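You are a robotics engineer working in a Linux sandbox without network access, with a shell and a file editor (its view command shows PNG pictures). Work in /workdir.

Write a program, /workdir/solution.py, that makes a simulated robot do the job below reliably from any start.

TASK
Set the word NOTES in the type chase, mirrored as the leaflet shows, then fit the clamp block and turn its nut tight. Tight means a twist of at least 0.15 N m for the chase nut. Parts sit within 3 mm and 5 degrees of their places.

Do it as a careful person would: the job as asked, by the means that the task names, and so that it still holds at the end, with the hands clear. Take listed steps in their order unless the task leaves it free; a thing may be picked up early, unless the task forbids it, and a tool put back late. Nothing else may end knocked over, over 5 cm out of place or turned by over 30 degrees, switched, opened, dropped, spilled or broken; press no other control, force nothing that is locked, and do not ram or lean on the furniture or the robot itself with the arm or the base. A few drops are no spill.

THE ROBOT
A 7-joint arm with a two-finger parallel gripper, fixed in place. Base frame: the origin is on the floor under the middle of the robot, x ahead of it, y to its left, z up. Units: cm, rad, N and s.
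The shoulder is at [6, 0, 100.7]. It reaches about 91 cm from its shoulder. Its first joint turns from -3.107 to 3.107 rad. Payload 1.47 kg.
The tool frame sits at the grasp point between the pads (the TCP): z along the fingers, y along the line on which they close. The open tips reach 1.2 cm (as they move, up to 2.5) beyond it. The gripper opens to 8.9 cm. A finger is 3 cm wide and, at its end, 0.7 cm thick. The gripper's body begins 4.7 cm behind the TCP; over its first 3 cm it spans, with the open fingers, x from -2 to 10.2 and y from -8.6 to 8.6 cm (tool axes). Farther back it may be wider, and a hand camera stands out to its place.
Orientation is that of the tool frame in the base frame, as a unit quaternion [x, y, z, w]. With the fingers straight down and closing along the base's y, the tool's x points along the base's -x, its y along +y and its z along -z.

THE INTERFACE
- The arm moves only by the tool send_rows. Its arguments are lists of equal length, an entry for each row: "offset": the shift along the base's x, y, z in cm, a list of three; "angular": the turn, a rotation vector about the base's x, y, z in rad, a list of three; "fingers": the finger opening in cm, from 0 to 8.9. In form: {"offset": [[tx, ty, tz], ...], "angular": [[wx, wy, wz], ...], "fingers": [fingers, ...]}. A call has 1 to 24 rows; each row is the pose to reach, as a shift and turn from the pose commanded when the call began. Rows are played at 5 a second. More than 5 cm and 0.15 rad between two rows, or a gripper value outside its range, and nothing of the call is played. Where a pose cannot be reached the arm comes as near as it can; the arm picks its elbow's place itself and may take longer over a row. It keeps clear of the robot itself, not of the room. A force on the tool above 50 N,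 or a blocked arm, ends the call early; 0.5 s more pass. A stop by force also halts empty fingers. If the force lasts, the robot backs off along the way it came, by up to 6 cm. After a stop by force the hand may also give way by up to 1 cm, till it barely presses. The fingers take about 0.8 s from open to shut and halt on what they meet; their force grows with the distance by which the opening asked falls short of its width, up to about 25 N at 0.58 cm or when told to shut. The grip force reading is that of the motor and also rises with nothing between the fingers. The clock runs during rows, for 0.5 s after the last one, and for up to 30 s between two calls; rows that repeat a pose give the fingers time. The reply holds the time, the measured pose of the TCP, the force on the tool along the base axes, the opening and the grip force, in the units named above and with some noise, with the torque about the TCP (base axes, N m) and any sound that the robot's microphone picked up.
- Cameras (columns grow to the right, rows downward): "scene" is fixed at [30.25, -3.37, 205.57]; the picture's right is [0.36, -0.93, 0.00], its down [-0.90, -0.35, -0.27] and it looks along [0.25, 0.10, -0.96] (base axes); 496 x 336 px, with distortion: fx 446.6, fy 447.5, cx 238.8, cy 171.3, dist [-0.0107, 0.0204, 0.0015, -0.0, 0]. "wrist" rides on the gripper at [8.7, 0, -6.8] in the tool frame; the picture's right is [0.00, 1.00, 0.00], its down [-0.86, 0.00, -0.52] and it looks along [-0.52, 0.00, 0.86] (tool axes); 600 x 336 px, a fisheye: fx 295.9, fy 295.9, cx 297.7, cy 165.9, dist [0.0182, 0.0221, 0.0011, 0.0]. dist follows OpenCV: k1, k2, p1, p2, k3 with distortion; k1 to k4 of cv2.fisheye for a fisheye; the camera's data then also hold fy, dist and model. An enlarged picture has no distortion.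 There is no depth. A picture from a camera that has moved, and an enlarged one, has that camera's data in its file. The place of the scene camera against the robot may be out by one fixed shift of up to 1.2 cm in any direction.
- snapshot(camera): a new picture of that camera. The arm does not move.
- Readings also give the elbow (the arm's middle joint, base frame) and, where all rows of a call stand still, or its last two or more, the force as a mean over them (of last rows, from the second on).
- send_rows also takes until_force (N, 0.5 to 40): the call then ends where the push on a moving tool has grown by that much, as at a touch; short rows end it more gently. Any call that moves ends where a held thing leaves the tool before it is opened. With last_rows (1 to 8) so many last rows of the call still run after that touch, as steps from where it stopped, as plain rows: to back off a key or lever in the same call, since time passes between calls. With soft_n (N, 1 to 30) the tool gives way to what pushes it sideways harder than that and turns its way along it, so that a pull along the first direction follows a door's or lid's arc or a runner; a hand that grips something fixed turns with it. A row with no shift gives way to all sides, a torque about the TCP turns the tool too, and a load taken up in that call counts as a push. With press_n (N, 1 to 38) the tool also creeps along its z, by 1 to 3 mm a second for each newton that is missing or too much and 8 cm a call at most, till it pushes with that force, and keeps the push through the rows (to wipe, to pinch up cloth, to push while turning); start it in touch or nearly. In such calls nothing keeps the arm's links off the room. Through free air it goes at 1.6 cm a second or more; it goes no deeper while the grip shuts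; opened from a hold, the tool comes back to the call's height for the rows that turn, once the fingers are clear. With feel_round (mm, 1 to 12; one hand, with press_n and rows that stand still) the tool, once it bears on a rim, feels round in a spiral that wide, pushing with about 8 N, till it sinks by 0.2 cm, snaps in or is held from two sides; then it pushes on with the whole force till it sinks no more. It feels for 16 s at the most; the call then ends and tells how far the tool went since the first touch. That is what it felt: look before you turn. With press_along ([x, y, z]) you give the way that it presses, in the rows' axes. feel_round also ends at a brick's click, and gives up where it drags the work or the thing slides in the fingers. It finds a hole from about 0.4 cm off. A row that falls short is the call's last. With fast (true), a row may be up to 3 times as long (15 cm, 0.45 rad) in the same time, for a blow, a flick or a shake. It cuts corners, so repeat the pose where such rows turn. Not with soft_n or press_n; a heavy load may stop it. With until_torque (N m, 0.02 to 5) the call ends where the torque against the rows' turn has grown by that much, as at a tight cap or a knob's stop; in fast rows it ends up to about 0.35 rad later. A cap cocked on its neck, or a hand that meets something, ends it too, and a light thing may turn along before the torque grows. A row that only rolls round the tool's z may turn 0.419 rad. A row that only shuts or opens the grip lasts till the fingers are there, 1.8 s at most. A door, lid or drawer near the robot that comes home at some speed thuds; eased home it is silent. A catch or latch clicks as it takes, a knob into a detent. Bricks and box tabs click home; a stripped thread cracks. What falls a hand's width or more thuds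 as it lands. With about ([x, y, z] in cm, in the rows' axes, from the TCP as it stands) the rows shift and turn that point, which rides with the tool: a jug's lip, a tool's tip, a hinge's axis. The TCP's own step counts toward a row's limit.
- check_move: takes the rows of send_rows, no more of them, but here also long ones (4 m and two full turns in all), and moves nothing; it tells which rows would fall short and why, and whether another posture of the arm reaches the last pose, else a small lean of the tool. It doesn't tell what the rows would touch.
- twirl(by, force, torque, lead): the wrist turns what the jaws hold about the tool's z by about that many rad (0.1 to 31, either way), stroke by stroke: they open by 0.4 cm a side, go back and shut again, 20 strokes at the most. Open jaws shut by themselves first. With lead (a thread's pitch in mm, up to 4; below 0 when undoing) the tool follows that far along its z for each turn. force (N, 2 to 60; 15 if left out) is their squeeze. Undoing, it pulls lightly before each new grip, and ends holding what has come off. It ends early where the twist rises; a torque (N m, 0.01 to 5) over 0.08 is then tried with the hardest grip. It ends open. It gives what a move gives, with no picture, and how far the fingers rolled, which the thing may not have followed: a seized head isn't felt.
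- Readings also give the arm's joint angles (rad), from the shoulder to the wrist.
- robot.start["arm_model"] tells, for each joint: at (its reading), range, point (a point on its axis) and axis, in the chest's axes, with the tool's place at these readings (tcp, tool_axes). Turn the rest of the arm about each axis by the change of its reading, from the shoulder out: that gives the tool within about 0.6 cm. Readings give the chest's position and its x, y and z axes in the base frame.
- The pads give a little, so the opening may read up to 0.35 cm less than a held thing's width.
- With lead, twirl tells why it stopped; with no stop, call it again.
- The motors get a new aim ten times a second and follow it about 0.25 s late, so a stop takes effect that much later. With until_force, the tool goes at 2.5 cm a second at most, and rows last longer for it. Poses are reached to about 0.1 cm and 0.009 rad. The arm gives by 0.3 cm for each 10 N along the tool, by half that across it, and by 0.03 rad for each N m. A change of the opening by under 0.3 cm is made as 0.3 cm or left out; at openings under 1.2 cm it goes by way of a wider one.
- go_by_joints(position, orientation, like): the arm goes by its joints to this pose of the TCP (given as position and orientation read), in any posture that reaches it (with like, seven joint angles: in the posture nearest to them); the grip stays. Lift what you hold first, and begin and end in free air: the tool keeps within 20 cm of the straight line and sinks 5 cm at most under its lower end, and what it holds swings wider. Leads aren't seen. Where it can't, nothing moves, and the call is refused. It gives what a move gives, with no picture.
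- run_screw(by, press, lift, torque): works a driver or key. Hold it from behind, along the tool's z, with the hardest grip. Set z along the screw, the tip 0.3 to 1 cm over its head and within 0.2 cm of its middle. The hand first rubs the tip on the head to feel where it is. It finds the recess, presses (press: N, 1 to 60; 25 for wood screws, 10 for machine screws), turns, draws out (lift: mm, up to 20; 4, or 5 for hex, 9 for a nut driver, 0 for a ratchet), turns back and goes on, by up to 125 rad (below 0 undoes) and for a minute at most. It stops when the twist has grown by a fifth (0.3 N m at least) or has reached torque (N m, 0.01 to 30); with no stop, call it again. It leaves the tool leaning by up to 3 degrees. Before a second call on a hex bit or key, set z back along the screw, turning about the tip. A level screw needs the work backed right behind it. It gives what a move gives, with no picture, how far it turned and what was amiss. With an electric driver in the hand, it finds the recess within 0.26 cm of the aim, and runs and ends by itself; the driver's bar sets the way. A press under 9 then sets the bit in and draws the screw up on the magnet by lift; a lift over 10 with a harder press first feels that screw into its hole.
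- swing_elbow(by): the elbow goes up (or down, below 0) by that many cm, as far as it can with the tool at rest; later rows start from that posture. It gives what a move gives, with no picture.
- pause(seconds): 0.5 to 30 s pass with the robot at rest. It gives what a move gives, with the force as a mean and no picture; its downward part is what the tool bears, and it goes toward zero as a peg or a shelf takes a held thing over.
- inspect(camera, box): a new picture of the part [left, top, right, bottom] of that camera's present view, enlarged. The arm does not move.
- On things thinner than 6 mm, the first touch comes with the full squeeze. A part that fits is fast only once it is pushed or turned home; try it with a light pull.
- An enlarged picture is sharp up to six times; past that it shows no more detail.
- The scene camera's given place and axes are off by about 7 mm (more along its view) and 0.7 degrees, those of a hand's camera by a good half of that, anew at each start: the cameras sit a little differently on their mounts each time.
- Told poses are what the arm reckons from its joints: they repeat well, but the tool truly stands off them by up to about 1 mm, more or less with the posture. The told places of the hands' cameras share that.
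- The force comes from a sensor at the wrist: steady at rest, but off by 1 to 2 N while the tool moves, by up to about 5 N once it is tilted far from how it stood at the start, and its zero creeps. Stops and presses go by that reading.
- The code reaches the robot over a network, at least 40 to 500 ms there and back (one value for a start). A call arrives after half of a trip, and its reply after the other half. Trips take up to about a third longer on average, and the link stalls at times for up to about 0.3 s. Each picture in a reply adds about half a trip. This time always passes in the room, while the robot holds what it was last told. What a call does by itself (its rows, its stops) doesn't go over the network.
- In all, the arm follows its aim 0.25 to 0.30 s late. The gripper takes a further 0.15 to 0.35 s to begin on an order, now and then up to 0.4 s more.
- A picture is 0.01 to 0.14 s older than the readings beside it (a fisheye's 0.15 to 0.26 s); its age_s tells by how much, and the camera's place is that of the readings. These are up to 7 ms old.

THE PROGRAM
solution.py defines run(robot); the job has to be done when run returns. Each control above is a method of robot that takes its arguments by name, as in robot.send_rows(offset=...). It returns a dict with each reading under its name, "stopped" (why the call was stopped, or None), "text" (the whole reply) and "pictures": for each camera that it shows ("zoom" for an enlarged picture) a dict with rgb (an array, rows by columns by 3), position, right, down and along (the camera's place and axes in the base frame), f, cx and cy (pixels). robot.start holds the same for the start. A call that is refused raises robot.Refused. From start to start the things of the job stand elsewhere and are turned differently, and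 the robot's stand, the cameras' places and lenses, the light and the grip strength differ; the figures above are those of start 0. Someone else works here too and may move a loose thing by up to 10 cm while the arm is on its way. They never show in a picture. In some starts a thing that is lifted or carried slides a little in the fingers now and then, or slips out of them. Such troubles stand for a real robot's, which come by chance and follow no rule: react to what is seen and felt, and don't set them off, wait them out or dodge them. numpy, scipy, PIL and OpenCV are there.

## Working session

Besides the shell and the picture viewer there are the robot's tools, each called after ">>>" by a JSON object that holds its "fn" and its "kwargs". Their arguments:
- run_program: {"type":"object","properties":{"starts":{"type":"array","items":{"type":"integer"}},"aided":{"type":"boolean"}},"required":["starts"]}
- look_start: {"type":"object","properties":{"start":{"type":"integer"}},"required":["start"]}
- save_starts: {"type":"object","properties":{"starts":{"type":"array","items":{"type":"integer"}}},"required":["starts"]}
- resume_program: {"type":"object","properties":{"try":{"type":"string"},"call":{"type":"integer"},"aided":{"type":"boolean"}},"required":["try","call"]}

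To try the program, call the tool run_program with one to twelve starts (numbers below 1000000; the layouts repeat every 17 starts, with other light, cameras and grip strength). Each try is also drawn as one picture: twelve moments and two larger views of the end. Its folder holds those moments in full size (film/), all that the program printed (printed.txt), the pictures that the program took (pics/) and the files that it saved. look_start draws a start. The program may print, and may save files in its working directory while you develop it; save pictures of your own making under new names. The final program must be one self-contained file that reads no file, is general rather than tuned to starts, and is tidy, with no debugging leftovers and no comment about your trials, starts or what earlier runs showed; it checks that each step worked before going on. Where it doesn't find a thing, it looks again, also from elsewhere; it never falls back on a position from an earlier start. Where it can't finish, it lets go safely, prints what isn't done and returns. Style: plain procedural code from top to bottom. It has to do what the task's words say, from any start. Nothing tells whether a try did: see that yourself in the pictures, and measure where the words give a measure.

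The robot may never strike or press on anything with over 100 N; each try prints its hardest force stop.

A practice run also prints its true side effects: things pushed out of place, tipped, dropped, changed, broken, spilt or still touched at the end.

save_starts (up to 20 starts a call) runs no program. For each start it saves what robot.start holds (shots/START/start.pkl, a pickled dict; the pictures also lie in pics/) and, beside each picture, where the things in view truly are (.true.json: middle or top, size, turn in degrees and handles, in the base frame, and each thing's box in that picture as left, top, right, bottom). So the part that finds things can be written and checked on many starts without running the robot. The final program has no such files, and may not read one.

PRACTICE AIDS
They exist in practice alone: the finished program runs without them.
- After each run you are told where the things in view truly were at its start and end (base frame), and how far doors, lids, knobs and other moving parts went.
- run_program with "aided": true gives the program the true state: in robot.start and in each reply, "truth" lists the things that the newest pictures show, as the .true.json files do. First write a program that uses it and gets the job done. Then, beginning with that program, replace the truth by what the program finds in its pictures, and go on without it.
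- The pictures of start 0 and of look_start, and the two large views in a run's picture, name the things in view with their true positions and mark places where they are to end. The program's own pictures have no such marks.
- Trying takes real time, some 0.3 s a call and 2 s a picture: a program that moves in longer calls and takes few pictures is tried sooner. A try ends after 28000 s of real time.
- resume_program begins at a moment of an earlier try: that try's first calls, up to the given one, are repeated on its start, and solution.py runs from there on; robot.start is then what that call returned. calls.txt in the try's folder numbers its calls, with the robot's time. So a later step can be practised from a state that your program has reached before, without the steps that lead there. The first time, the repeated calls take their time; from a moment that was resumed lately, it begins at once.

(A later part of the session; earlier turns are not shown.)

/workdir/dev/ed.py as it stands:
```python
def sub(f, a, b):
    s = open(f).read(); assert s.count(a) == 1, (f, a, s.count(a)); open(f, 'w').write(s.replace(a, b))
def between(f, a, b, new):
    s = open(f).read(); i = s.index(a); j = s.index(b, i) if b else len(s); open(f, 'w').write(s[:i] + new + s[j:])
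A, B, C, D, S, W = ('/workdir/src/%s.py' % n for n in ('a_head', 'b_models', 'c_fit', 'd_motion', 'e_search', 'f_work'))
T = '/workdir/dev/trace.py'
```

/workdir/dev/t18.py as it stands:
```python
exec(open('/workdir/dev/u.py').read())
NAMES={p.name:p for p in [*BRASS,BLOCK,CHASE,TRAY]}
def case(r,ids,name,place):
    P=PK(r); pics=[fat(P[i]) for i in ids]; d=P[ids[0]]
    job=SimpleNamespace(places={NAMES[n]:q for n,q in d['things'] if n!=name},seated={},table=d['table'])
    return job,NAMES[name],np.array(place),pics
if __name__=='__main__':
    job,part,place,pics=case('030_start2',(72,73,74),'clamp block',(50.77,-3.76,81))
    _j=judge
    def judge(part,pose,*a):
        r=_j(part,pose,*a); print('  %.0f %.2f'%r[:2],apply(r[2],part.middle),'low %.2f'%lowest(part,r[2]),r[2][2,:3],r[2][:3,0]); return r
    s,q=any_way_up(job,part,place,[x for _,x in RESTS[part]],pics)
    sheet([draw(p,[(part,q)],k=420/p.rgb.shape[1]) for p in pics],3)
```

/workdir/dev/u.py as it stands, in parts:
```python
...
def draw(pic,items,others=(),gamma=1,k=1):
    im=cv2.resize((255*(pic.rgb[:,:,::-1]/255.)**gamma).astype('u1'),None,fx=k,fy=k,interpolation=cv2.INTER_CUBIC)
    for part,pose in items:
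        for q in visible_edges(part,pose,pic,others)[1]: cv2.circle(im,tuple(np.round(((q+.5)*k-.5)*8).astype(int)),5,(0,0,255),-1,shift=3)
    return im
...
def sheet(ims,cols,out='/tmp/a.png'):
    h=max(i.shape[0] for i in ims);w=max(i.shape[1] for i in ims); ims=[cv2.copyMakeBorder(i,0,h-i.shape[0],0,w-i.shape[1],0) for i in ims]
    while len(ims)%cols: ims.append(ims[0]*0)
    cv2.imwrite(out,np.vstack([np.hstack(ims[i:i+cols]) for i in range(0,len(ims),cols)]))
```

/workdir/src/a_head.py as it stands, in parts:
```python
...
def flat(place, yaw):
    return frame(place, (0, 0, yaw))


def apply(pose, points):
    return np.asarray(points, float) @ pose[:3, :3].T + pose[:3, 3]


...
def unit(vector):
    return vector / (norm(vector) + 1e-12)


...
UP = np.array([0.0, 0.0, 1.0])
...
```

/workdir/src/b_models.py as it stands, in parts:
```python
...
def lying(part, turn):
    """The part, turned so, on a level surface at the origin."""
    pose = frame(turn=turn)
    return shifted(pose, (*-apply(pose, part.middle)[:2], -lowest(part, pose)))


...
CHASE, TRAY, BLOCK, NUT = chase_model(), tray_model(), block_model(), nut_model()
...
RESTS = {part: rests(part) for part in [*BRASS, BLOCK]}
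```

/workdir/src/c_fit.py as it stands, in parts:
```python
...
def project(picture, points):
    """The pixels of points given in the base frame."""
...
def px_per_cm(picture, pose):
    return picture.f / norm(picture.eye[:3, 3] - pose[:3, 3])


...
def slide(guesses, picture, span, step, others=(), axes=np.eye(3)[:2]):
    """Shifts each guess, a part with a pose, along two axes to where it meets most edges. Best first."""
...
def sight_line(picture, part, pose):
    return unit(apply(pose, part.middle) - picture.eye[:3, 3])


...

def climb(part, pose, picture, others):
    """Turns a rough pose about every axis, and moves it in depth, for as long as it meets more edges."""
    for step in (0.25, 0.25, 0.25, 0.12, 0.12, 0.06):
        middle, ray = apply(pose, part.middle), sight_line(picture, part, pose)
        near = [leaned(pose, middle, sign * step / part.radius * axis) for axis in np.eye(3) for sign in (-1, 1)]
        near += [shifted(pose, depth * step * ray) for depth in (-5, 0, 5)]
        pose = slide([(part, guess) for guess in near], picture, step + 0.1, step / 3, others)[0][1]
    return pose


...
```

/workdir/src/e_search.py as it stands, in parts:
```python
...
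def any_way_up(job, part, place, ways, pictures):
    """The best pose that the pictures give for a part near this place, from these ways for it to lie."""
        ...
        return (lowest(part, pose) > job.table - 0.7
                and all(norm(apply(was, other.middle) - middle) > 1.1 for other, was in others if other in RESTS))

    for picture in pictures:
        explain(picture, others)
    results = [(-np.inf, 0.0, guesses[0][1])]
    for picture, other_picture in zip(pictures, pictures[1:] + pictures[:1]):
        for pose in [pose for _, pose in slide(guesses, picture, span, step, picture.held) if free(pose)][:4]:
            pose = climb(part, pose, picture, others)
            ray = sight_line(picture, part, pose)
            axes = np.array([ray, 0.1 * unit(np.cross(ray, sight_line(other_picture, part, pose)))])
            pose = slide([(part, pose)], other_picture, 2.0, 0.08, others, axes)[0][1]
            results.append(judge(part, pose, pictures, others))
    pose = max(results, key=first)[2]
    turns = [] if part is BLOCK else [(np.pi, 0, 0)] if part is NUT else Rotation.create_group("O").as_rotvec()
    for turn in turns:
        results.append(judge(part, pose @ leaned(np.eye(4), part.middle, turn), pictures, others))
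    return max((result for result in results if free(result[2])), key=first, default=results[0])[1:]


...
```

View /tmp/a.png

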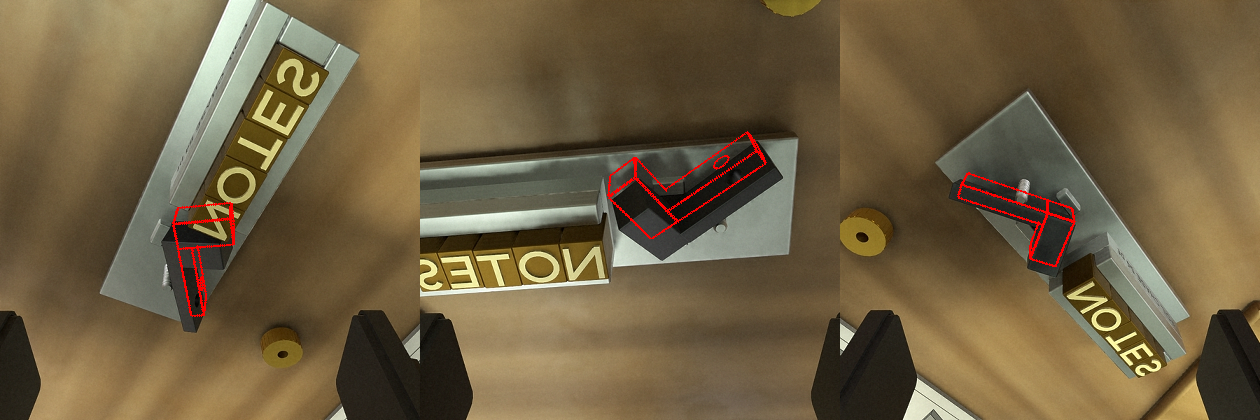

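```bash
cd /workdir && python3 - <<'EOF'
exec(open('dev/ed.py').read())
sub(S,'''            pose = climb(part, pose, picture, others)
            ray = sight_line(picture, part, pose)
            axes = np.array([ray, 0.1 * unit(np.cross(ray, sight_line(other_picture, part, pose)))])
            pose = slide([(part, pose)], other_picture, 2.0, 0.08, others, axes)[0][1]
            results.append(judge(part, pose, pictures, others))
''','''            pose = climb(part, pose, picture)
            ray = sight_line(picture, part, pose)
            axes = np.array([ray, 0.07 * unit(np.cross(ray, sight_line(other_picture, part, pose)))])
            pose = slide([(part, pose)], other_picture, 3.0, 0.08, axes=axes)[0][1]
            results.append(judge(part, climb(part, pose, other_picture, (0.06, 0.06), 0), pictures, others))
''')
sub(C,'''def climb(part, pose, picture, others):
    """Turns a rough pose about every axis, and moves it in depth, for as long as it meets more edges."""
    for step in (0.25, 0.25, 0.25, 0.12, 0.12, 0.06):''','''def climb(part, pose, picture, steps=(0.25, 0.25, 0.25, 0.12, 0.12, 0.06), deep=5):
    """Turns a rough pose about every axis, and moves it in depth, for as long as it meets more edges."""
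    for step in steps:''')
sub(C,"for depth in (-5, 0, 5)]","for depth in {-deep, 0, deep}]")
sub(C,"picture, step + 0.1, step / 3, others)[0][1]","picture, step + 0.1, step / 3)[0][1]")
EOF
python3 dev/t18.py
cat > dev/t19.py <<'EOF'
__name__='x'
exec(open('/workdir/dev/t18.py').read())
import re
from multiprocessing import Pool
cases=[]
for f in sorted(glob.glob('/workdir/runs/0[23][0-9]_*/trace.txt')):
    r=f.split('/')[-2]; seen=set()
    for m in re.finditer(r'ANYWAY \[(.*?)\] (.*?) \[(.*?)\] (\S+) mid \[(.*?)\] up \[(.*?)\]',open(f).read()):
        ids=tuple(map(int,m[1].split(',')))
        if ids in seen or (r=='030_start7' and ids[0]>161): continue
        seen.add(ids); cases.append((r,ids,m[2],np.array(m[3].split(),float),m[4],np.array(m[5].split(),float)))
def one(c):
    job,part,place,pics=case(*c[:4]); t=time.time()
    job.places.setdefault(TRAY,np.eye(4))
    s,q=any_way_up(job,part,place,[x for _,x in RESTS[part]],pics)
    if s<.75:
        aslant=[lying(part,np.radians(turn))@flat((0,0,0),yaw) for turn in ((45,0,0),(90,45,0),(135,0,0)) for yaw in np.arange(1 if part is NUT else 4)*np.pi/2]
        s,q=max((s,q),any_way_up(job,part,place,aslant,pics),key=first)
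    ims=[]
    for p in pics[:2]:
        u=project(p,apply(q,part.middle) if s>.55 else place*(1,1,0)+75*UP); k=1.; im=draw(p,[(part,q)]); h=int((part.radius+1.5)*px_per_cm(p,q))
        ims.append(cv2.resize(cv2.getRectSubPix(im,(2*h,2*h),tuple(map(float,u))),(160,160)))
    return '%s %s %s old %s %s new %.2f %s up %s %.0fs'%(c[0],c[1][0],c[2],c[4],c[5],s,apply(q,part.middle).round(2),q[2,:3].round(2),time.time()-t),ims
import __main__; __main__.one=one; one.__module__='__main__'
cv2.setNumThreads(1)
with Pool(4) as pool: R=pool.map(one,cases,1)
for a,_ in R: print(a)
sheet([i for _,ims in R for i in ims],8)
EOF
nproc; time OMP_NUM_THREADS=1 python3 dev/t19.py
```

```text
  417 0.62 [51.133 -4.026 76.382] low 74.99 [-0.051 -0.991  0.127] [ 0.556 -0.83  -0.051]
  449 0.64 [51.147 -3.94  76.162] low 74.49 [-0.085 -0.977  0.198] [ 0.536 -0.84  -0.085]
  -548 0.34 [51.32  -4.143 75.824] low 74.84 [ 0.052 -0.999  0.002] [ 0.411 -0.91   0.052]
  -216 0.33 [51.751 -7.704 71.35 ] low 70.04 [ 0.923  0.019 -0.383] [-0.123  0.364  0.923]
  -406 0.37 [51.102 -4.081 76.375] low 74.32 [-0.499  0.007 -0.867] [ 0.261 -0.826 -0.499]
  -628 0.31 [50.155 -4.26  76.116] low 74.42 [-0.416 -0.023 -0.909] [ 0.589 -0.693 -0.416]
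  1221 0.86 [51.175 -3.999 76.329] low 74.88 [-0.024 -0.958  0.285] [ 0.567 -0.823 -0.024]
  -556 0.32 [50.133 -4.134 76.096] low 74.41 [-0.409 -0.014 -0.912] [ 0.591 -0.696 -0.409]
  -427 0.37 [48.895 -4.39  77.701] low 76.39 [-0.034  0.99   0.135] [ 0.01   0.999 -0.034]
  802 0.74 [51.099 -4.011 76.262] low 74.62 [-0.071 -0.969  0.235] [ 0.569 -0.82  -0.071]
  0 0.00 [49.633 -1.142 73.579] low 72.37 [-0.019  0.993  0.118] [-0.001  1.    -0.019]
  -80 0.47 [48.978 -3.066 77.244] low 76.10 [-0.     0.99   0.142] [ 0.01  1.   -0.  ]
2
020_start28 62 clamp block old 0.62 [54.23 29.06 74.7 ] new 0.84 [54.27 29.1  74.73] up [0.01 1.   0.  ] 80s
022_start28 45 type T old 0.89 [49.02 44.16 77.34] new 0.90 [49.   44.16 77.32] up [-0.01  0.01  1.  ] 52s
030_start2 36 type E old 0.94 [44.89 21.28 75.01] new 0.94 [44.89 21.28 75.01] up [-1.   -0.01  0.01] 34s
030_start2 72 clamp block old 0.77 [52.09 -2.77 73.03] new 0.86 [51.17 -4.   76.33] up [-0.02 -0.96  0.29] 75s
030_start5 59 type N old 0.93 [56.14 -5.54 74.66] new 0.94 [56.14 -5.54 74.63] up [ 1.    0.   -0.02] 46s
030_start5 70 type N old 0.96 [ 50.41 -22.81  74.73] new 0.96 [ 50.41 -22.81  74.73] up [ 1.   -0.01  0.01] 28s
030_start5 88 clamp block old 0.93 [ 65.83 -33.86  74.81] new 0.93 [ 65.82 -33.85  74.82] up [ 0. -1.  0.] 34s
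030_start6 30 type S old 0.95 [60.97  5.33 78.27] new 0.59 [61.08  5.36 78.19] up [-0.96  0.24  0.18] 107s
030_start6 49 type E old 0.87 [59.65 22.61 75.45] new 0.87 [59.65 22.61 75.42] up [-0.   -1.    0.02] 30s
030_start6 62 type E old 0.86 [58.46 27.72 75.52] new 0.86 [58.45 27.72 75.54] up [0.   1.   0.03] 31s
030_start6 79 type T old 0.96 [61.2   1.7  78.23] new 0.96 [61.17  1.7  78.16] up [ 0.01 -0.27  0.96] 45s
030_start7 31 type S old 0.92 [55.75  9.44 75.42] new 0.92 [55.75  9.44 75.41] up [-0. -0.  1.] 29s
030_start7 48 type E old 0.64 [59.06  6.54 74.9 ] new 0.71 [59.01  6.59 75.22] up [ 0.81  0.35 -0.48] 69s
030_start7 79 type T old 0.38 [57.95 -0.75 75.59] new 0.27 [57.83 -1.01 75.39] up [0.97 0.21 0.15] 67s
030_start7 82 type T old 0.95 [60.09  0.04 79.56] new 0.95 [60.09  0.04 79.59] up [-0.  0.  1.] 48s
030_start7 99 type O old 0.97 [60.81 -9.46 76.03] new 0.97 [60.81 -9.47 76.07] up [-0. -0. -1.] 46s
030_start7 109 type O old 0.94 [ 48.98 -23.72  74.74] new 0.94 [ 48.99 -23.72  74.76] up [-1.    0.01  0.04] 29s
030_start7 142 nut old 0.83 [72.11 -2.55 74.88] new 0.96 [72.1  -2.55 74.9 ] up [-1.   -0.05  0.  ] 17s
030_start7 153 nut old 0.87 [ 60.83 -12.01  76.15] new 0.86 [ 60.83 -12.02  76.13] up [-0.01  0.   -1.  ] 21s
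030_start7 160 nut old 0.87 [ 60.83 -12.    76.21] new 0.86 [ 60.84 -12.    76.13] up [ 0.01 -0.   -1.  ] 17s
real	3m55.220s
user	7m29.983s
sys	0m9.906s
```

```bash
cd /workdir && ls && wc -l src/*.py && cat mk.sh && cat src/a_head.py src/b_models.py
```

```text
dev
mk.sh
mont.py
old
pics
runs
shots
solution.py
src
start0
  131 src/a_head.py
  224 src/b_models.py
  193 src/c_fit.py
  251 src/d_motion.py
  316 src/e_search.py
  502 src/f_work.py
 1617 total
#!/bin/bash
# usage: mk.sh extra files...
cd /workdir; cat src/*.py "$@" > solution.py; python3 -c "import ast;ast.parse(open('solution.py').read())"
"""Sets NOTES in the type chase, fits the clamp block and tightens its nut.

Units are cm, rad and N. A pose is a 4 x 4 matrix. Every part is found in the pictures of the
hand camera by laying the edges of a small model of it over them.

The chase's frame lies on the table under its middle, x running from the closed end to the stud.
Types and block have their x along the chase's when they sit in it, and their origin underneath.
"""
from dataclasses import dataclass
from itertools import product
from types import SimpleNamespace

import cv2
import numpy as np
from numpy.linalg import inv, norm
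from scipy import ndimage
from scipy.spatial.transform import Rotation

WORD = "NOTES"

TYPE_WIDTH = dict(N=1.68, O=1.81, T=1.55, E=1.36, S=1.22, M=2.17, H=1.97)
TYPE_DEPTH, TYPE_HEIGHT, GLYPH_TOP = 1.87, 2.2, 2.3
CHANNEL_END, CHANNEL_FLOOR, CHANNEL_TOP = -7.5, 2.2, 3.4
PLATE_TOP, STUD_X, STUD_TOP = 0.8, 4.95, 2.73
BLOCK_FACE, BLOCK_HEAD, BLOCK_WIDTH, BLOCK_HEIGHT = -3.07, 1.55, 1.88, 2.98
TONGUE_TOP, HOLE_X, BLOCK_PLAY = 0.76, 1.49, 0.18
NUT_RADIUS, NUT_HEIGHT, NUT_PITCH, BOSS_RADIUS, BOSS_HEIGHT = 1.245, 1.5, 0.1, 0.75, 0.41
TRAY_FLOOR = 0.5
TIP = 2.5  # from the TCP to the finger tips at small openings
NUT_GRIP = TIP + 0.6  # the TCP over the nut's underside
PAD_CELL = 0.1
WRIST_BEHIND, WRIST_ASIDE, ARM_REACH = 24.67, 7.6, 64.0
LEAFLET_WIDTH, LEAFLET_HEIGHT, LEAFLET_LEAN = 42, 26.5, 0.35
CELL = 0.25  # of the maps of the table
LOOKOUTS = [(0, 50), (0.45, 50), (-0.45, 50), (-0.6, 36), (0, 36), (0.6, 36), (0.9, 46), (0.25, 58),
            (-0.25, 58), (-0.9, 46)]  # bearing from the middle of the work, and distance from the shoulder
CARRY_HEIGHT = 5.6  # over the table; the types in the chase stand 4.7 high
HUB_RADIUS, HUB_HEIGHT = 52, 18  # where the arm changes its posture: from the shoulder, and over the table
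TILTS = (0, 0.25, -0.25, 0.5, -0.5, 0.65, 0.8, 0.95, 1.12)  # of the hand, about the line on which it closes
TIGHT, TWIST_ENOUGH = 0.15, 0.22  # N m


class Stuck(Exception):
    """The job cannot go on."""


class Slipped(Exception):
    """The part has left the fingers."""


# ---------------------------------------------------------------- geometry

def frame(place=(0, 0, 0), turn=(0, 0, 0)):
    pose = np.eye(4)
    pose[:3, :3] = Rotation.from_rotvec(turn).as_matrix()
    pose[:3, 3] = place
    return pose


def flat(place, yaw):
    return frame(place, (0, 0, yaw))


def apply(pose, points):
    return np.asarray(points, float) @ pose[:3, :3].T + pose[:3, 3]


def turn_of(pose):
    return Rotation.from_matrix(pose[:3, :3]).as_rotvec()


def first(entry):
    return entry[0]


def wrap(angle):
    return (angle + np.pi) % (2 * np.pi) - np.pi


def yaw_of(pose):
    """The heading of a part or of the hand, read from its y axis."""
    return np.arctan2(-pose[0, 1], pose[1, 1])


def hand_at(place, yaw, tilt=0.0):
    """The hand pointing down; a tilt above zero makes its camera look down more steeply."""
    return flat(place, yaw) @ frame(turn=(0, np.pi + tilt, 0))


def shifted(pose, shift):
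    return frame(shift) @ pose


def leaned(pose, pivot, turn):
    return frame(pivot, turn) @ frame(-np.asarray(pivot)) @ pose


def gap(a, b):
    """The distance and the angle between two poses."""
    return norm(a[:3, 3] - b[:3, 3]), norm(turn_of(inv(a) @ b))


def mean_pose(poses, weights=None):
    turns = [turn_of(pose @ inv(poses[0])) for pose in poses]
    mean = frame(turn=np.average(turns, 0, weights)) @ poses[0]
    mean[:3, 3] = np.average([pose[:3, 3] for pose in poses], 0, weights)
    return mean


def unit(vector):
    return vector / (norm(vector) + 1e-12)


def lean_of(pose):
    """How far a pose's z axis is from the vertical, up or down."""
    return np.arccos(min(abs(pose[2, 2]), 1))


def lattice(box, spacing):
    lines = [np.linspace(low, high, int((high - low) / spacing) + 2) for low, high in zip(box[0::2], box[1::2])]
    return np.stack(np.meshgrid(*lines), -1).reshape(-1, 3)


def corners(box):
    return np.array([(x, y, z) for x in box[0:2] for y in box[2:4] for z in box[4:6]], float)


UP = np.array([0.0, 0.0, 1.0])
MOUNT = frame((8.655, 0, -6.648), (0, -0.5434, 0)) @ flat((0, 0, 0), np.pi / 2)
NUDGES = [frame(step[:3], step[3:]) for step in 1e-3 * np.eye(6)]


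# ---------------------------------------------------------------- models of the parts

@dataclass(eq=False)
class Part:
    name: str
    boxes: list  # its solid, each box as x, y and z from and to; the fingers take it by the first
    middle: np.ndarray  # of the first box
    points: np.ndarray  # on its edges
    tangent: np.ndarray
    facing: np.ndarray
    bright: np.ndarray
    radius: float


def edge(start, end, facing, facing_too=None, bright=(0, 0, 0), spacing=0.1):
    """Points along an edge, each with its tangent, the two faces that show it and its bright side."""
    start, end = np.array(start, float), np.array(end, float)
    count = max(1, round(norm(end - start) / spacing))
    points = start + (np.arange(count)[:, None] + 0.5) / count * (end - start)
    rest = np.r_[(end - start) / norm(end - start), facing,
                 facing if facing_too is None else facing_too, bright]
    return np.hstack([points, np.tile(rest, (count, 1))])


def box_edges(box, bevel, spacing=0.1):
    middle = corners(box).mean(0)
    half = corners(box).max(0) - middle
    sides = [sign * axis for axis in np.eye(3) for sign in (-1, 1)]
    edges = []
    for face in sides:
        for side in sides:
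            if face @ side == 0:
                at = middle + face * half + side * (half - bevel)
                along = np.cross(face, side) * (half - bevel)
                edges.append(edge(at - along, at + along, face, face + side, spacing=spacing))
    return edges


def loop_edges(loop, z, bright=0, facing=(0, 0, 1), spacing=0.1):
    """The edges of a closed level outline; bright is 1 if its left side is the brighter one."""
    return [edge((*a, z), (*b, z), facing, None, bright * np.array([a[1] - b[1], b[0] - a[0], 0]), spacing)
            for a, b in zip(loop, np.roll(loop, -1, axis=0))]


def arc(middle, radii, start=0, end=360, count=37):
    angles = np.radians(np.linspace(start, end, count))
    return np.array(middle) + np.stack([np.cos(angles), np.sin(angles)], 1) * radii


def circle(x, radius, count=24):
    return arc((x, 0), radius / np.cos(np.pi / count), count=count + 1)[:-1]


def model(name, boxes, edges):
    rows = np.vstack(edges)
    return Part(name, boxes, corners(boxes[0]).mean(0), rows[:, 0:3], rows[:, 3:6], rows[:, 6:12].reshape(-1, 2, 3),
                rows[:, 12:15], norm(rows[:, 0:2], axis=1).max())


def glyph_strokes(letter):
    """The middle lines of a letter as its type shows it, that is mirrored."""
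    bow = arc((0, 0.319), (0.378, 0.319), 150, -72)
    return dict(
        N=[[(-0.6, -0.75), (-0.6, 0.75)], [(0.6, -0.75), (0.6, 0.75)], [(-0.54, -0.64), (0.54, 0.64)]],
        O=[arc((0, 0), (0.675, 0.6375), 0, 380, 77)],
        T=[[(-0.635, 0.6375), (0.635, 0.6375)], [(0, -0.75), (0, 0.75)]],
        E=[[(0.44, -0.75), (0.44, 0.75)], [(-0.55, 0.6375), (0.5, 0.6375)], [(-0.37, 0), (0.5, 0)],
           [(-0.55, -0.6375), (0.5, -0.6375)]],
        S=[np.vstack([bow, -bow[::-1]])],
        M=[[(-0.85, -0.75), (-0.85, 0.75)], [(0.85, -0.75), (0.85, 0.75)],
           [(-0.77, 0.64), (0.04, -0.36)], [(0.77, 0.64), (-0.04, -0.36)]],
        H=[[(-0.75, -0.75), (-0.75, 0.75)], [(0.75, -0.75), (0.75, 0.75)], [(-0.75, 0), (0.75, 0)]],
    )[letter]


def glyph_mask(letter):
    """The glyph at 400 px a cm, columns along x and rows along y."""
    mask = np.zeros((1204, 1204), np.uint8)
    for stroke in map(np.array, glyph_strokes(letter)):
        along = np.gradient(stroke, axis=0)
        across = along[:, ::-1] * (1, -1) / norm(along, axis=1)[:, None] * 0.1115
        for k in range(len(stroke) - 1):
            piece = np.vstack([(stroke + across)[k:k + 2], (stroke - across)[k:k + 2][::-1]])
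            cv2.fillConvexPoly(mask, np.round(piece * 400 + 601.5).astype(np.int32), 255)
    return mask


def type_model(letter):
    half = TYPE_WIDTH[letter] / 2
    body = (-half, half, -TYPE_DEPTH / 2, TYPE_DEPTH / 2, 0, TYPE_HEIGHT)
    mask = glyph_mask(letter)
    edges = box_edges(body, 0.02, 0.14)
    for contour in cv2.findContours(mask, cv2.RETR_LIST, cv2.CHAIN_APPROX_NONE)[0]:
        loop = (cv2.approxPolyDP(contour, 1.5, True)[:, 0] - 601.5) / 400
        edges += loop_edges(loop, GLYPH_TOP, -1, spacing=0.07)
    return model("type " + letter, [body], edges)


def chase_model():
    boxes = [(-8.5, 8.5, -3, 3, 0, PLATE_TOP), (-8.5, 0.1, -2, 2, PLATE_TOP, CHANNEL_FLOOR),
             (-8.5, 0.1, 1, 2, CHANNEL_FLOOR, CHANNEL_TOP), (-8.5, 0.1, -2, -1, CHANNEL_FLOOR, CHANNEL_TOP),
             (-8.5, CHANNEL_END, -1, 1, CHANNEL_FLOOR, CHANNEL_TOP),
             (2.2, 3.6, 1.04, 1.66, PLATE_TOP, 1.38), (2.2, 3.6, -1.66, -1.04, PLATE_TOP, 1.38)]
    edges = [e for box in boxes for e in box_edges(box, 0.07, 0.2) if e[:, 2].max() > box[4] + 0.1]
    edges += loop_edges(circle(STUD_X, 0.19, 12), STUD_TOP)
    return model("chase", boxes + [(STUD_X - 0.3, STUD_X + 0.3, -0.3, 0.3, 0, STUD_TOP)], edges)


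def tray_model():
    rims = [(-11, 11, 7, 7.5, 0, 1.1), (-11, 11, -7.5, -7, 0, 1.1), (-11, -10.5, -7.5, 7.5, 0, 1.1),
            (10.5, 11, -7.5, 7.5, 0, 1.1)]
    edges = [e for rim in rims for e in box_edges(rim, 0.03, 0.3) if e[:, 2].min() > 1]
    return model("tray", [(-11, 11, -7.5, 7.5, 0, TRAY_FLOOR)] + rims, edges)


def block_model():
    half = BLOCK_WIDTH / 2
    head = (BLOCK_FACE, BLOCK_FACE + BLOCK_HEAD, -half, half, 0, BLOCK_HEIGHT)
    tongue = (BLOCK_FACE + 0.1, -BLOCK_FACE, -half, half, 0, TONGUE_TOP)
    edges = box_edges(head, 0.04) + [e[e[:, 0] > head[1]] for e in box_edges(tongue, 0.02)]
    edges += loop_edges(circle(HOLE_X, 0.37), TONGUE_TOP)
    return model("clamp block", [head, tongue], edges)


def nut_model():
    """A knurled disc with a boss underneath."""
    rim = circle(0, NUT_RADIUS, 48)
    edges = [edge((*a, z), (*b, z), (*(a + b), 0), (0, 0, facing)) for a, b in zip(rim, np.roll(rim, -1, axis=0))
             for z, facing in ((BOSS_HEIGHT, -1), (NUT_HEIGHT, 1))]
    edges += loop_edges(circle(0, 0.328), NUT_HEIGHT, -1) + loop_edges(circle(0, 0.328), 0, -1, (0, 0, -1))
    edges += loop_edges(circle(0, BOSS_RADIUS), 0, 0, (0, 0, -1))
    disc = [(-x, x, -y, y, BOSS_HEIGHT, NUT_HEIGHT) for x, y in ((0.62, 1.1), (1.16, 0.45), (0.88, 0.88))]
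    return model("nut", disc + [(-0.6, 0.6, -0.6, 0.6, 0, BOSS_HEIGHT)], edges)


def tip_of(opening):
    """How far the finger tips stand beyond the TCP; they swing on an arc."""
    return np.interp(opening, (1.9, 3.3, 4.5, 6.0, 7.5, 8.9), (TIP + 0.04, 2.49, 2.375, 2.135, 1.76, 1.25))


def finger_model(opening):
    """The edges of both fingers that the hand camera sees, with the origin between their tips."""
    edges = []
    for side in (-1, 1):
        pad, back, rib = (side * (opening / 2 + d) for d in (0.006, 0.705, 1.4))
        edges += [edge(a, b, (1, -side, -1), None, bright, 0.05) for a, b, bright in (
            ((1.6, back, -0.22), (1.6, back, -1.2), (0, side, 0)),
            ((1.6, back - side * 0.4, -0.12), (1.6, back - side * 0.08, -0.12), (0, 0, 1)),
            ((-1, pad, 0), (1, pad, 0), (0, -side, 0)),
            ((-1.466, pad, -3.1), (-1.466, pad, -0.7), (0, -side, 0)),
            ((0.8, rib, -1.2), (0.8, rib, -2.2), (0, side, 0)),
            ((0.8, rib - side * 0.35, -1.024), (0.8, rib - side * 0.08, -1.024), (0, 0, 1)))]
    return model("fingers", [(0,) * 6], edges)


def finger_boxes(opening, margin=0.0):
    """The solid of the fingers in the tool frame: pads, ribs and links."""
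    tip = tip_of(opening)
    shapes = ((-1.5, 1.6, 0.7, -7, 0), (-0.8, 0.8, 1.4, -4, -1), (-1.6, 1.75, 3.6, -8, -3.5))
    return [(low - margin, high + margin, *sorted(side * (opening / 2 + np.array([-margin, thick + margin]))),
             tip + back, tip + front + margin)
            for side in (-1, 1) for low, high, thick, back, front in shapes]


def hand_points(opening):
    """Points all over the hand and the wrist, in the tool frame, closer together on the fingers."""
    span = opening / 2 + 4.4
    body = [(-2, 2, -span, span, -9, -4.7), (2, 10.2, -4.8, 4.8, -9, -4.7), (-4, 4.5, -5, 5, -20, -9),
            (-7, 7, -7, 7, -29, -20)]
    return np.vstack([lattice(box, 0.6 if box[5] > 0 else 1.8) for box in finger_boxes(opening)]
                     + [lattice(box, 3.5) for box in body])


def lowest(part, pose):
    return min(apply(pose, corners(box))[:, 2].min() for box in part.boxes)


def lying(part, turn):
    """The part, turned so, on a level surface at the origin."""
    pose = frame(turn=turn)
    return shifted(pose, (*-apply(pose, part.middle)[:2], -lowest(part, pose)))


def rests(part):
    """The ways in which a part can lie, each with the number of turns that it takes to stand it up."""
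    ways = [(0, 0, 0), (1, 0, -90)]
    if part is not NUT:
        ways += [(1, 90, 0), (1, -90, 0)]
    ways += [(1.5, 0, -112), (2, 0, 154.4)] if part is BLOCK else [(1, 0, 90), (2, 0, 180)]
    return [(turns, lying(part, np.radians((x, y, 0)))) for turns, x, y in ways]


def nearest_rest(part, pose):
    """The turns that the part needs from this pose, and the pose as it would be on a level surface."""
    turns, rest = max(RESTS[part], key=lambda way: way[1][2, :3] @ pose[2, :3])
    up = pose[:3, :3] @ rest[2, :3]
    return turns, leaned(pose, apply(pose, part.middle), unit(np.cross(up, UP)) * np.arccos(min(up[2], 1)))


def upright(pose):
    return pose[2, 2] > 0.99


def seats():
    """Where each part sits in the chase, in the order in which they go in."""
    places, filled = {}, CHANNEL_END
    for letter in reversed(WORD):
        places[TYPES[letter]] = frame((filled + TYPE_WIDTH[letter] / 2, 0, CHANNEL_FLOOR + 0.2))
        filled += TYPE_WIDTH[letter] + 0.02
    places[BLOCK] = frame((STUD_X - HOLE_X, 0, PLATE_TOP + 0.2))
    places[NUT] = frame((STUD_X, 0, STUD_TOP - 0.45))
    return places


TYPES = {letter: type_model(letter) for letter in TYPE_WIDTH}
CHASE, TRAY, BLOCK, NUT = chase_model(), tray_model(), block_model(), nut_model()
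BRASS = [*TYPES.values(), NUT]
TWO_WAY_TYPES = [TYPES[letter] for letter in "NOSH"]
SEATS = seats()
PAD = np.array([(x, 0, TIP - back) for x in np.arange(-1.45, 1.5, PAD_CELL) for back in np.arange(0.05, 2, PAD_CELL)])
HAND_CORNERS = np.vstack([corners(box) for box in finger_boxes(2) + [(-2, 11.2, -5, 5, -9, -4.7)]])
RESTS = {part: rests(part) for part in [*BRASS, BLOCK]}
```

```bash
cd /workdir && cat src/c_fit.py
```

```text
# ---------------------------------------------------------------- laying a model over a picture

def project(picture, points):
    """The pixels of points given in the base frame."""
    x, y, z = np.moveaxis(apply(inv(picture.eye), points), -1, 0)
    if picture.fisheye is None:
        scale = 1 / np.maximum(z, 1e-3)
    else:
        radius = np.hypot(x, y) + 1e-9
        angle = np.arctan2(radius, z)
        scale = angle * np.polyval([*picture.fisheye[::-1], 1], np.minimum(angle, 1.5) ** 2) / radius
    return np.stack([x, y], -1) * (picture.f * scale)[..., None] + picture.centre


def hidden(points, eye, boxes):
    """Which points one of the boxes hides from the eye."""
    covered = np.zeros(len(points), bool)
    rays = eye - points + 1e-9
    for box in boxes:
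        near = (np.array(box[0::2]) + 0.06 - points) / rays
        far = (np.array(box[1::2]) - 0.06 - points) / rays
        covered |= np.minimum(near, far).max(1).clip(0) < np.maximum(near, far).min(1).clip(max=1)
    return covered


def in_sight(picture, points, others=()):
    """Which points lie in the picture, behind neither the hand nor another part."""
    pixels = project(picture, points)
    seen = ((pixels > 4) & (pixels < np.array(picture.tone.shape[1::-1]) - 5)).all(1)
    for boxes, pose in picture.shades + [(part.boxes, pose) for part, pose in others]:
        back = inv(pose)
        seen &= ~hidden(apply(back, points), apply(back, picture.eye[:3, 3]), boxes)
    return seen


def visible_edges(part, pose, picture, others):
    """The model points in view, their pixels, and the unit normals of their edges in the picture."""
    eye = apply(inv(pose), picture.eye[:3, 3])
    faced = (np.einsum("nkj,nj->nk", part.facing, eye - part.points) > 0).any(1)
    index = np.flatnonzero(faced & ~hidden(part.points, eye, part.boxes))
    index = index[in_sight(picture, apply(pose, part.points[index]), others)]
    pixels, ahead, aside = (project(picture, apply(pose, part.points[index] + 0.01 * shift))
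                            for shift in (0, part.tangent[index], part.bright[index]))
    normals = (ahead - pixels)[:, ::-1] * (1, -1)
    normals /= norm(normals, axis=1)[:, None] + 1e-12
    normals *= np.where(((aside - pixels) * normals).sum(1) < 0, -1, 1)[:, None]
    return index, pixels, normals


def px_per_cm(picture, pose):
    return picture.f / norm(picture.eye[:3, 3] - pose[:3, 3])


def edge_offsets(picture, pixels, normals, one_way, reach):
    """For each point, how many px along its normal the best edge within reach lies (nan: none)."""
    steps = np.arange(-np.ceil(reach) - 3, np.ceil(reach) + 3.1, 0.5)
    sideways = normals[:, None, None, ::-1] * (1, -1) * np.arange(-2, 3)[:, None]
    grid = (pixels[:, None, None] + steps[:, None, None] * normals[:, None, None] + sideways).astype(np.float32)
    grid = grid.reshape(len(pixels), -1, 2)
    profile = cv2.remap(picture.tone, grid, None, cv2.INTER_CUBIC, borderMode=cv2.BORDER_REPLICATE)
    profile = profile.reshape(len(pixels), len(steps), 5, 3).mean(2)
    slope = 2 * ndimage.gaussian_filter1d(profile, 1.4, axis=1, order=1)
    strength = norm(slope, axis=2) * ((slope.sum(2) > 0) | ~one_way[:, None])
    before, at, after = strength[:, :-2], strength[:, 1:-1], strength[:, 2:]
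    peak = (at > before) & (at >= after) & (at > picture.faint) & (abs(steps[1:-1]) <= reach)
    merit = peak * np.sqrt(at) * np.exp(-2 * (steps[1:-1] / reach) ** 2)
    best = np.arange(len(pixels)), merit.argmax(1)
    fine = 0.25 * (before[best] - after[best]) / np.minimum(before[best] - 2 * at[best] + after[best], -1e-6)
    return np.where(merit[best] > 0, steps[1:-1][best[1]] + fine, np.nan)


def edge_errors(part, pose, picture, reach, others):
    """How many px each edge point in view lies off the picture's edges, and how a shift or turn changes that."""
    index, pixels, normals = visible_edges(part, pose, picture, others)
    if len(index) < 25:
        return np.full(1, np.nan), np.zeros((1, 6))
    rates = [((project(picture, apply(pose @ nudge, part.points[index])) - pixels) * normals).sum(1) * 1e3
             for nudge in NUDGES]
    return edge_offsets(picture, pixels, normals, part.bright[index].any(1), reach), np.column_stack(rates)


def fit(part, pose, picture, slack, others=(), reaches=(0.12, 0.08, 0.05, 0.035, 0.035)):
    """Draws the pose onto the picture's edges. Gives the share of edge points that are met, and the pose.

    slack is how far the pose may be off: three shifts and three turns along the part's own axes.
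    """
    start, twist, scale = pose, np.zeros(6), px_per_cm(picture, pose)
    firmness = 1 / np.maximum(slack, 1e-5) ** 2
    for reach in np.maximum(np.multiply(reaches, scale), 1.5):
        offsets, rates = edge_errors(part, pose, picture, reach, others)
        offsets, rates, step = offsets[np.isfinite(offsets)], rates[np.isfinite(offsets)], np.zeros(6)
        for _ in range(6):
            weights = 0.3 / (1 + ((offsets - rates @ step) / (0.3 * reach)) ** 2)
            step = np.linalg.solve(rates.T * weights @ rates + np.diag(firmness),
                                   rates.T * weights @ offsets - firmness * twist)
        twist += step
        pose = start @ frame(twist[:3], twist[3:])
    offsets = edge_errors(part, pose, picture, max(0.07 * scale, 2.0), others)[0]
    return np.mean(np.nan_to_num(np.exp(-(offsets / max(0.05 * scale, 1.3)) ** 4))), pose


def slide(guesses, picture, span, step, others=(), axes=np.eye(3)[:2]):
    """Shifts each guess, a part with a pose, along two axes to where it meets most edges. Best first."""
    blur = max(0.6 * step * px_per_cm(picture, guesses[0][1]), 0.8)
    smooth = cv2.GaussianBlur(picture.tone, (0, 0), blur)
    gx, gy = (cv2.Sobel(smooth, cv2.CV_32F, k, 1 - k) * (blur / 8) for k in (1, 0))
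    tensor = np.dstack([(gx * gx).sum(2), 2 * (gx * gy).sum(2), (gy * gy).sum(2)])
    tensor[picture.explained < 2 * blur] *= 0.02
    line = np.arange(-span, span + step / 2, step)
    shifts = np.stack(np.meshgrid(line, line), -1).reshape(-1, 2)
    ranked = []
    for part, pose in guesses:
        index, pixels, normals = visible_edges(part, pose, picture, others)
        if len(index) < 25:
            ranked.append((0.0, part, pose))
            continue
        some = slice(None, None, len(index) // 200 + 1)
        points, pixels, (nx, ny) = apply(pose, part.points[index[some]]), pixels[some], normals[some].T
        rates = np.stack([project(picture, points + axis / 10) - pixels for axis in axes]) * 10
        seen = cv2.remap(tensor, (pixels + np.tensordot(shifts, rates, 1)).astype(np.float32), None, cv2.INTER_LINEAR)
        nx, ny = nx.astype(np.float32), ny.astype(np.float32)
        across = seen[..., 0] * (3 * nx * nx - 2) + seen[..., 1] * (3 * nx * ny) + seen[..., 2] * (3 * ny * ny - 2)
        strength = np.sqrt(np.maximum(across, 0))
        merit = (strength / (strength + 6)).mean(1)
        ranked.append((merit.max(), part, shifted(pose, shifts[merit.argmax()] @ axes)))
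    return [entry[1:] for entry in sorted(ranked, key=lambda entry: -entry[0])]


def explain(picture, known):
    """Marks the edges of these things in the picture, so that a search for something else passes them over."""
    unmarked = np.ones(picture.tone.shape[:2], np.uint8)
    for part, pose in known:
        _, pixels, normals = visible_edges(part, pose, picture, [thing for thing in known if thing[0] is not part])
        along = normals[:, ::-1] * (1, -1) * 0.08 * px_per_cm(picture, pose)
        cv2.polylines(unmarked, np.int32(np.stack([pixels - along, pixels + along], 1).round()), False, 0)
    picture.explained = cv2.distanceTransform(unmarked, cv2.DIST_L2, 3)


def sight_line(picture, part, pose):
    return unit(apply(pose, part.middle) - picture.eye[:3, 3])


def at_level(picture, part, pose, level):
    """The pose moved along the line of sight until the part rests at this height."""
    ray = sight_line(picture, part, pose)
    return shifted(pose, ray * (level - lowest(part, pose)) / ray[2])


def best_fit(guesses, picture, span, step, others=(), count=5):
    """Of many guesses at what lies on a level surface, and how, the best: its share, part and pose."""
    fits = []
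    for part, pose in slide(guesses, picture, span, step, others)[:count]:
        turn = 0 if part is NUT and abs(pose[2, 2]) > 0.9 else 0.7 * step / part.radius
        near = [(part, leaned(shifted(pose, depth * sight_line(picture, part, pose)), pose[:3, 3], yaw * UP))
                for depth in (-0.3, 0, 0.3) for yaw in {-turn, 0, turn}]
        pose = slide(near, picture, step + 0.15, step / 2.5, others)[0][1]
        share, pose = fit(part, pose, picture, (0.3, 0.3, 0.3, *(2 * turn * abs(pose[2, :3]))), others)
        fits.append((share, part, pose))
    return max(fits, key=first)


def climb(part, pose, picture, steps=(0.25, 0.25, 0.25, 0.12, 0.12, 0.06), deep=5):
    """Turns a rough pose about every axis, and moves it in depth, for as long as it meets more edges."""
    for step in steps:
        middle, ray = apply(pose, part.middle), sight_line(picture, part, pose)
        near = [leaned(pose, middle, sign * step / part.radius * axis) for axis in np.eye(3) for sign in (-1, 1)]
        near += [shifted(pose, depth * step * ray) for depth in {-deep, 0, deep}]
        pose = slide([(part, guess) for guess in near], picture, step + 0.1, step / 3)[0][1]
    return pose


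def judge(part, pose, pictures, others):
    """Fits a pose to several pictures. Gives the edge points met less those missed, the share met, and the pose."""
    shares, poses = zip(*(fit(part, slide([(part, pose)], picture, 0.3, 0.06, others)[0][1], picture,
                              (0.1, 0.1, 0.1, 0.06, 0.06, 0.06), others) for picture in pictures))
    counts = np.array([len(visible_edges(part, seen, picture, others)[0]) for seen, picture in zip(poses, pictures)])
    met = counts * shares
    return 2 * met.sum() - counts.sum(), met.sum() / (counts.sum() + 1), mean_pose(poses, met + 1)


def as_picture(data, correction=None):
    """A camera's reply made ready for use; correction is what the hand camera's place is off by."""
    told = frame(data["position"])
    told[:3, :3] = Rotation.from_matrix(np.stack([data["right"], data["down"], data["along"]], 1)).as_matrix()
    tone = 16 * np.sqrt(data["rgb"].astype(np.float32))
    grain = np.median(abs(np.diff(cv2.blur(tone, (2, 5)), axis=1)))
    return SimpleNamespace(
        rgb=data["rgb"], tone=tone, faint=2.5 + 3 * grain, f=data["f"], centre=np.array([data["cx"], data["cy"]]),
        fisheye=data["dist"] if data.get("model") == "fisheye" else None, shades=[], held=[],
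        explained=np.full(tone.shape[:2], np.inf),
        told=told, eye=told if correction is None else told @ correction, hand=told @ inv(MOUNT))
```

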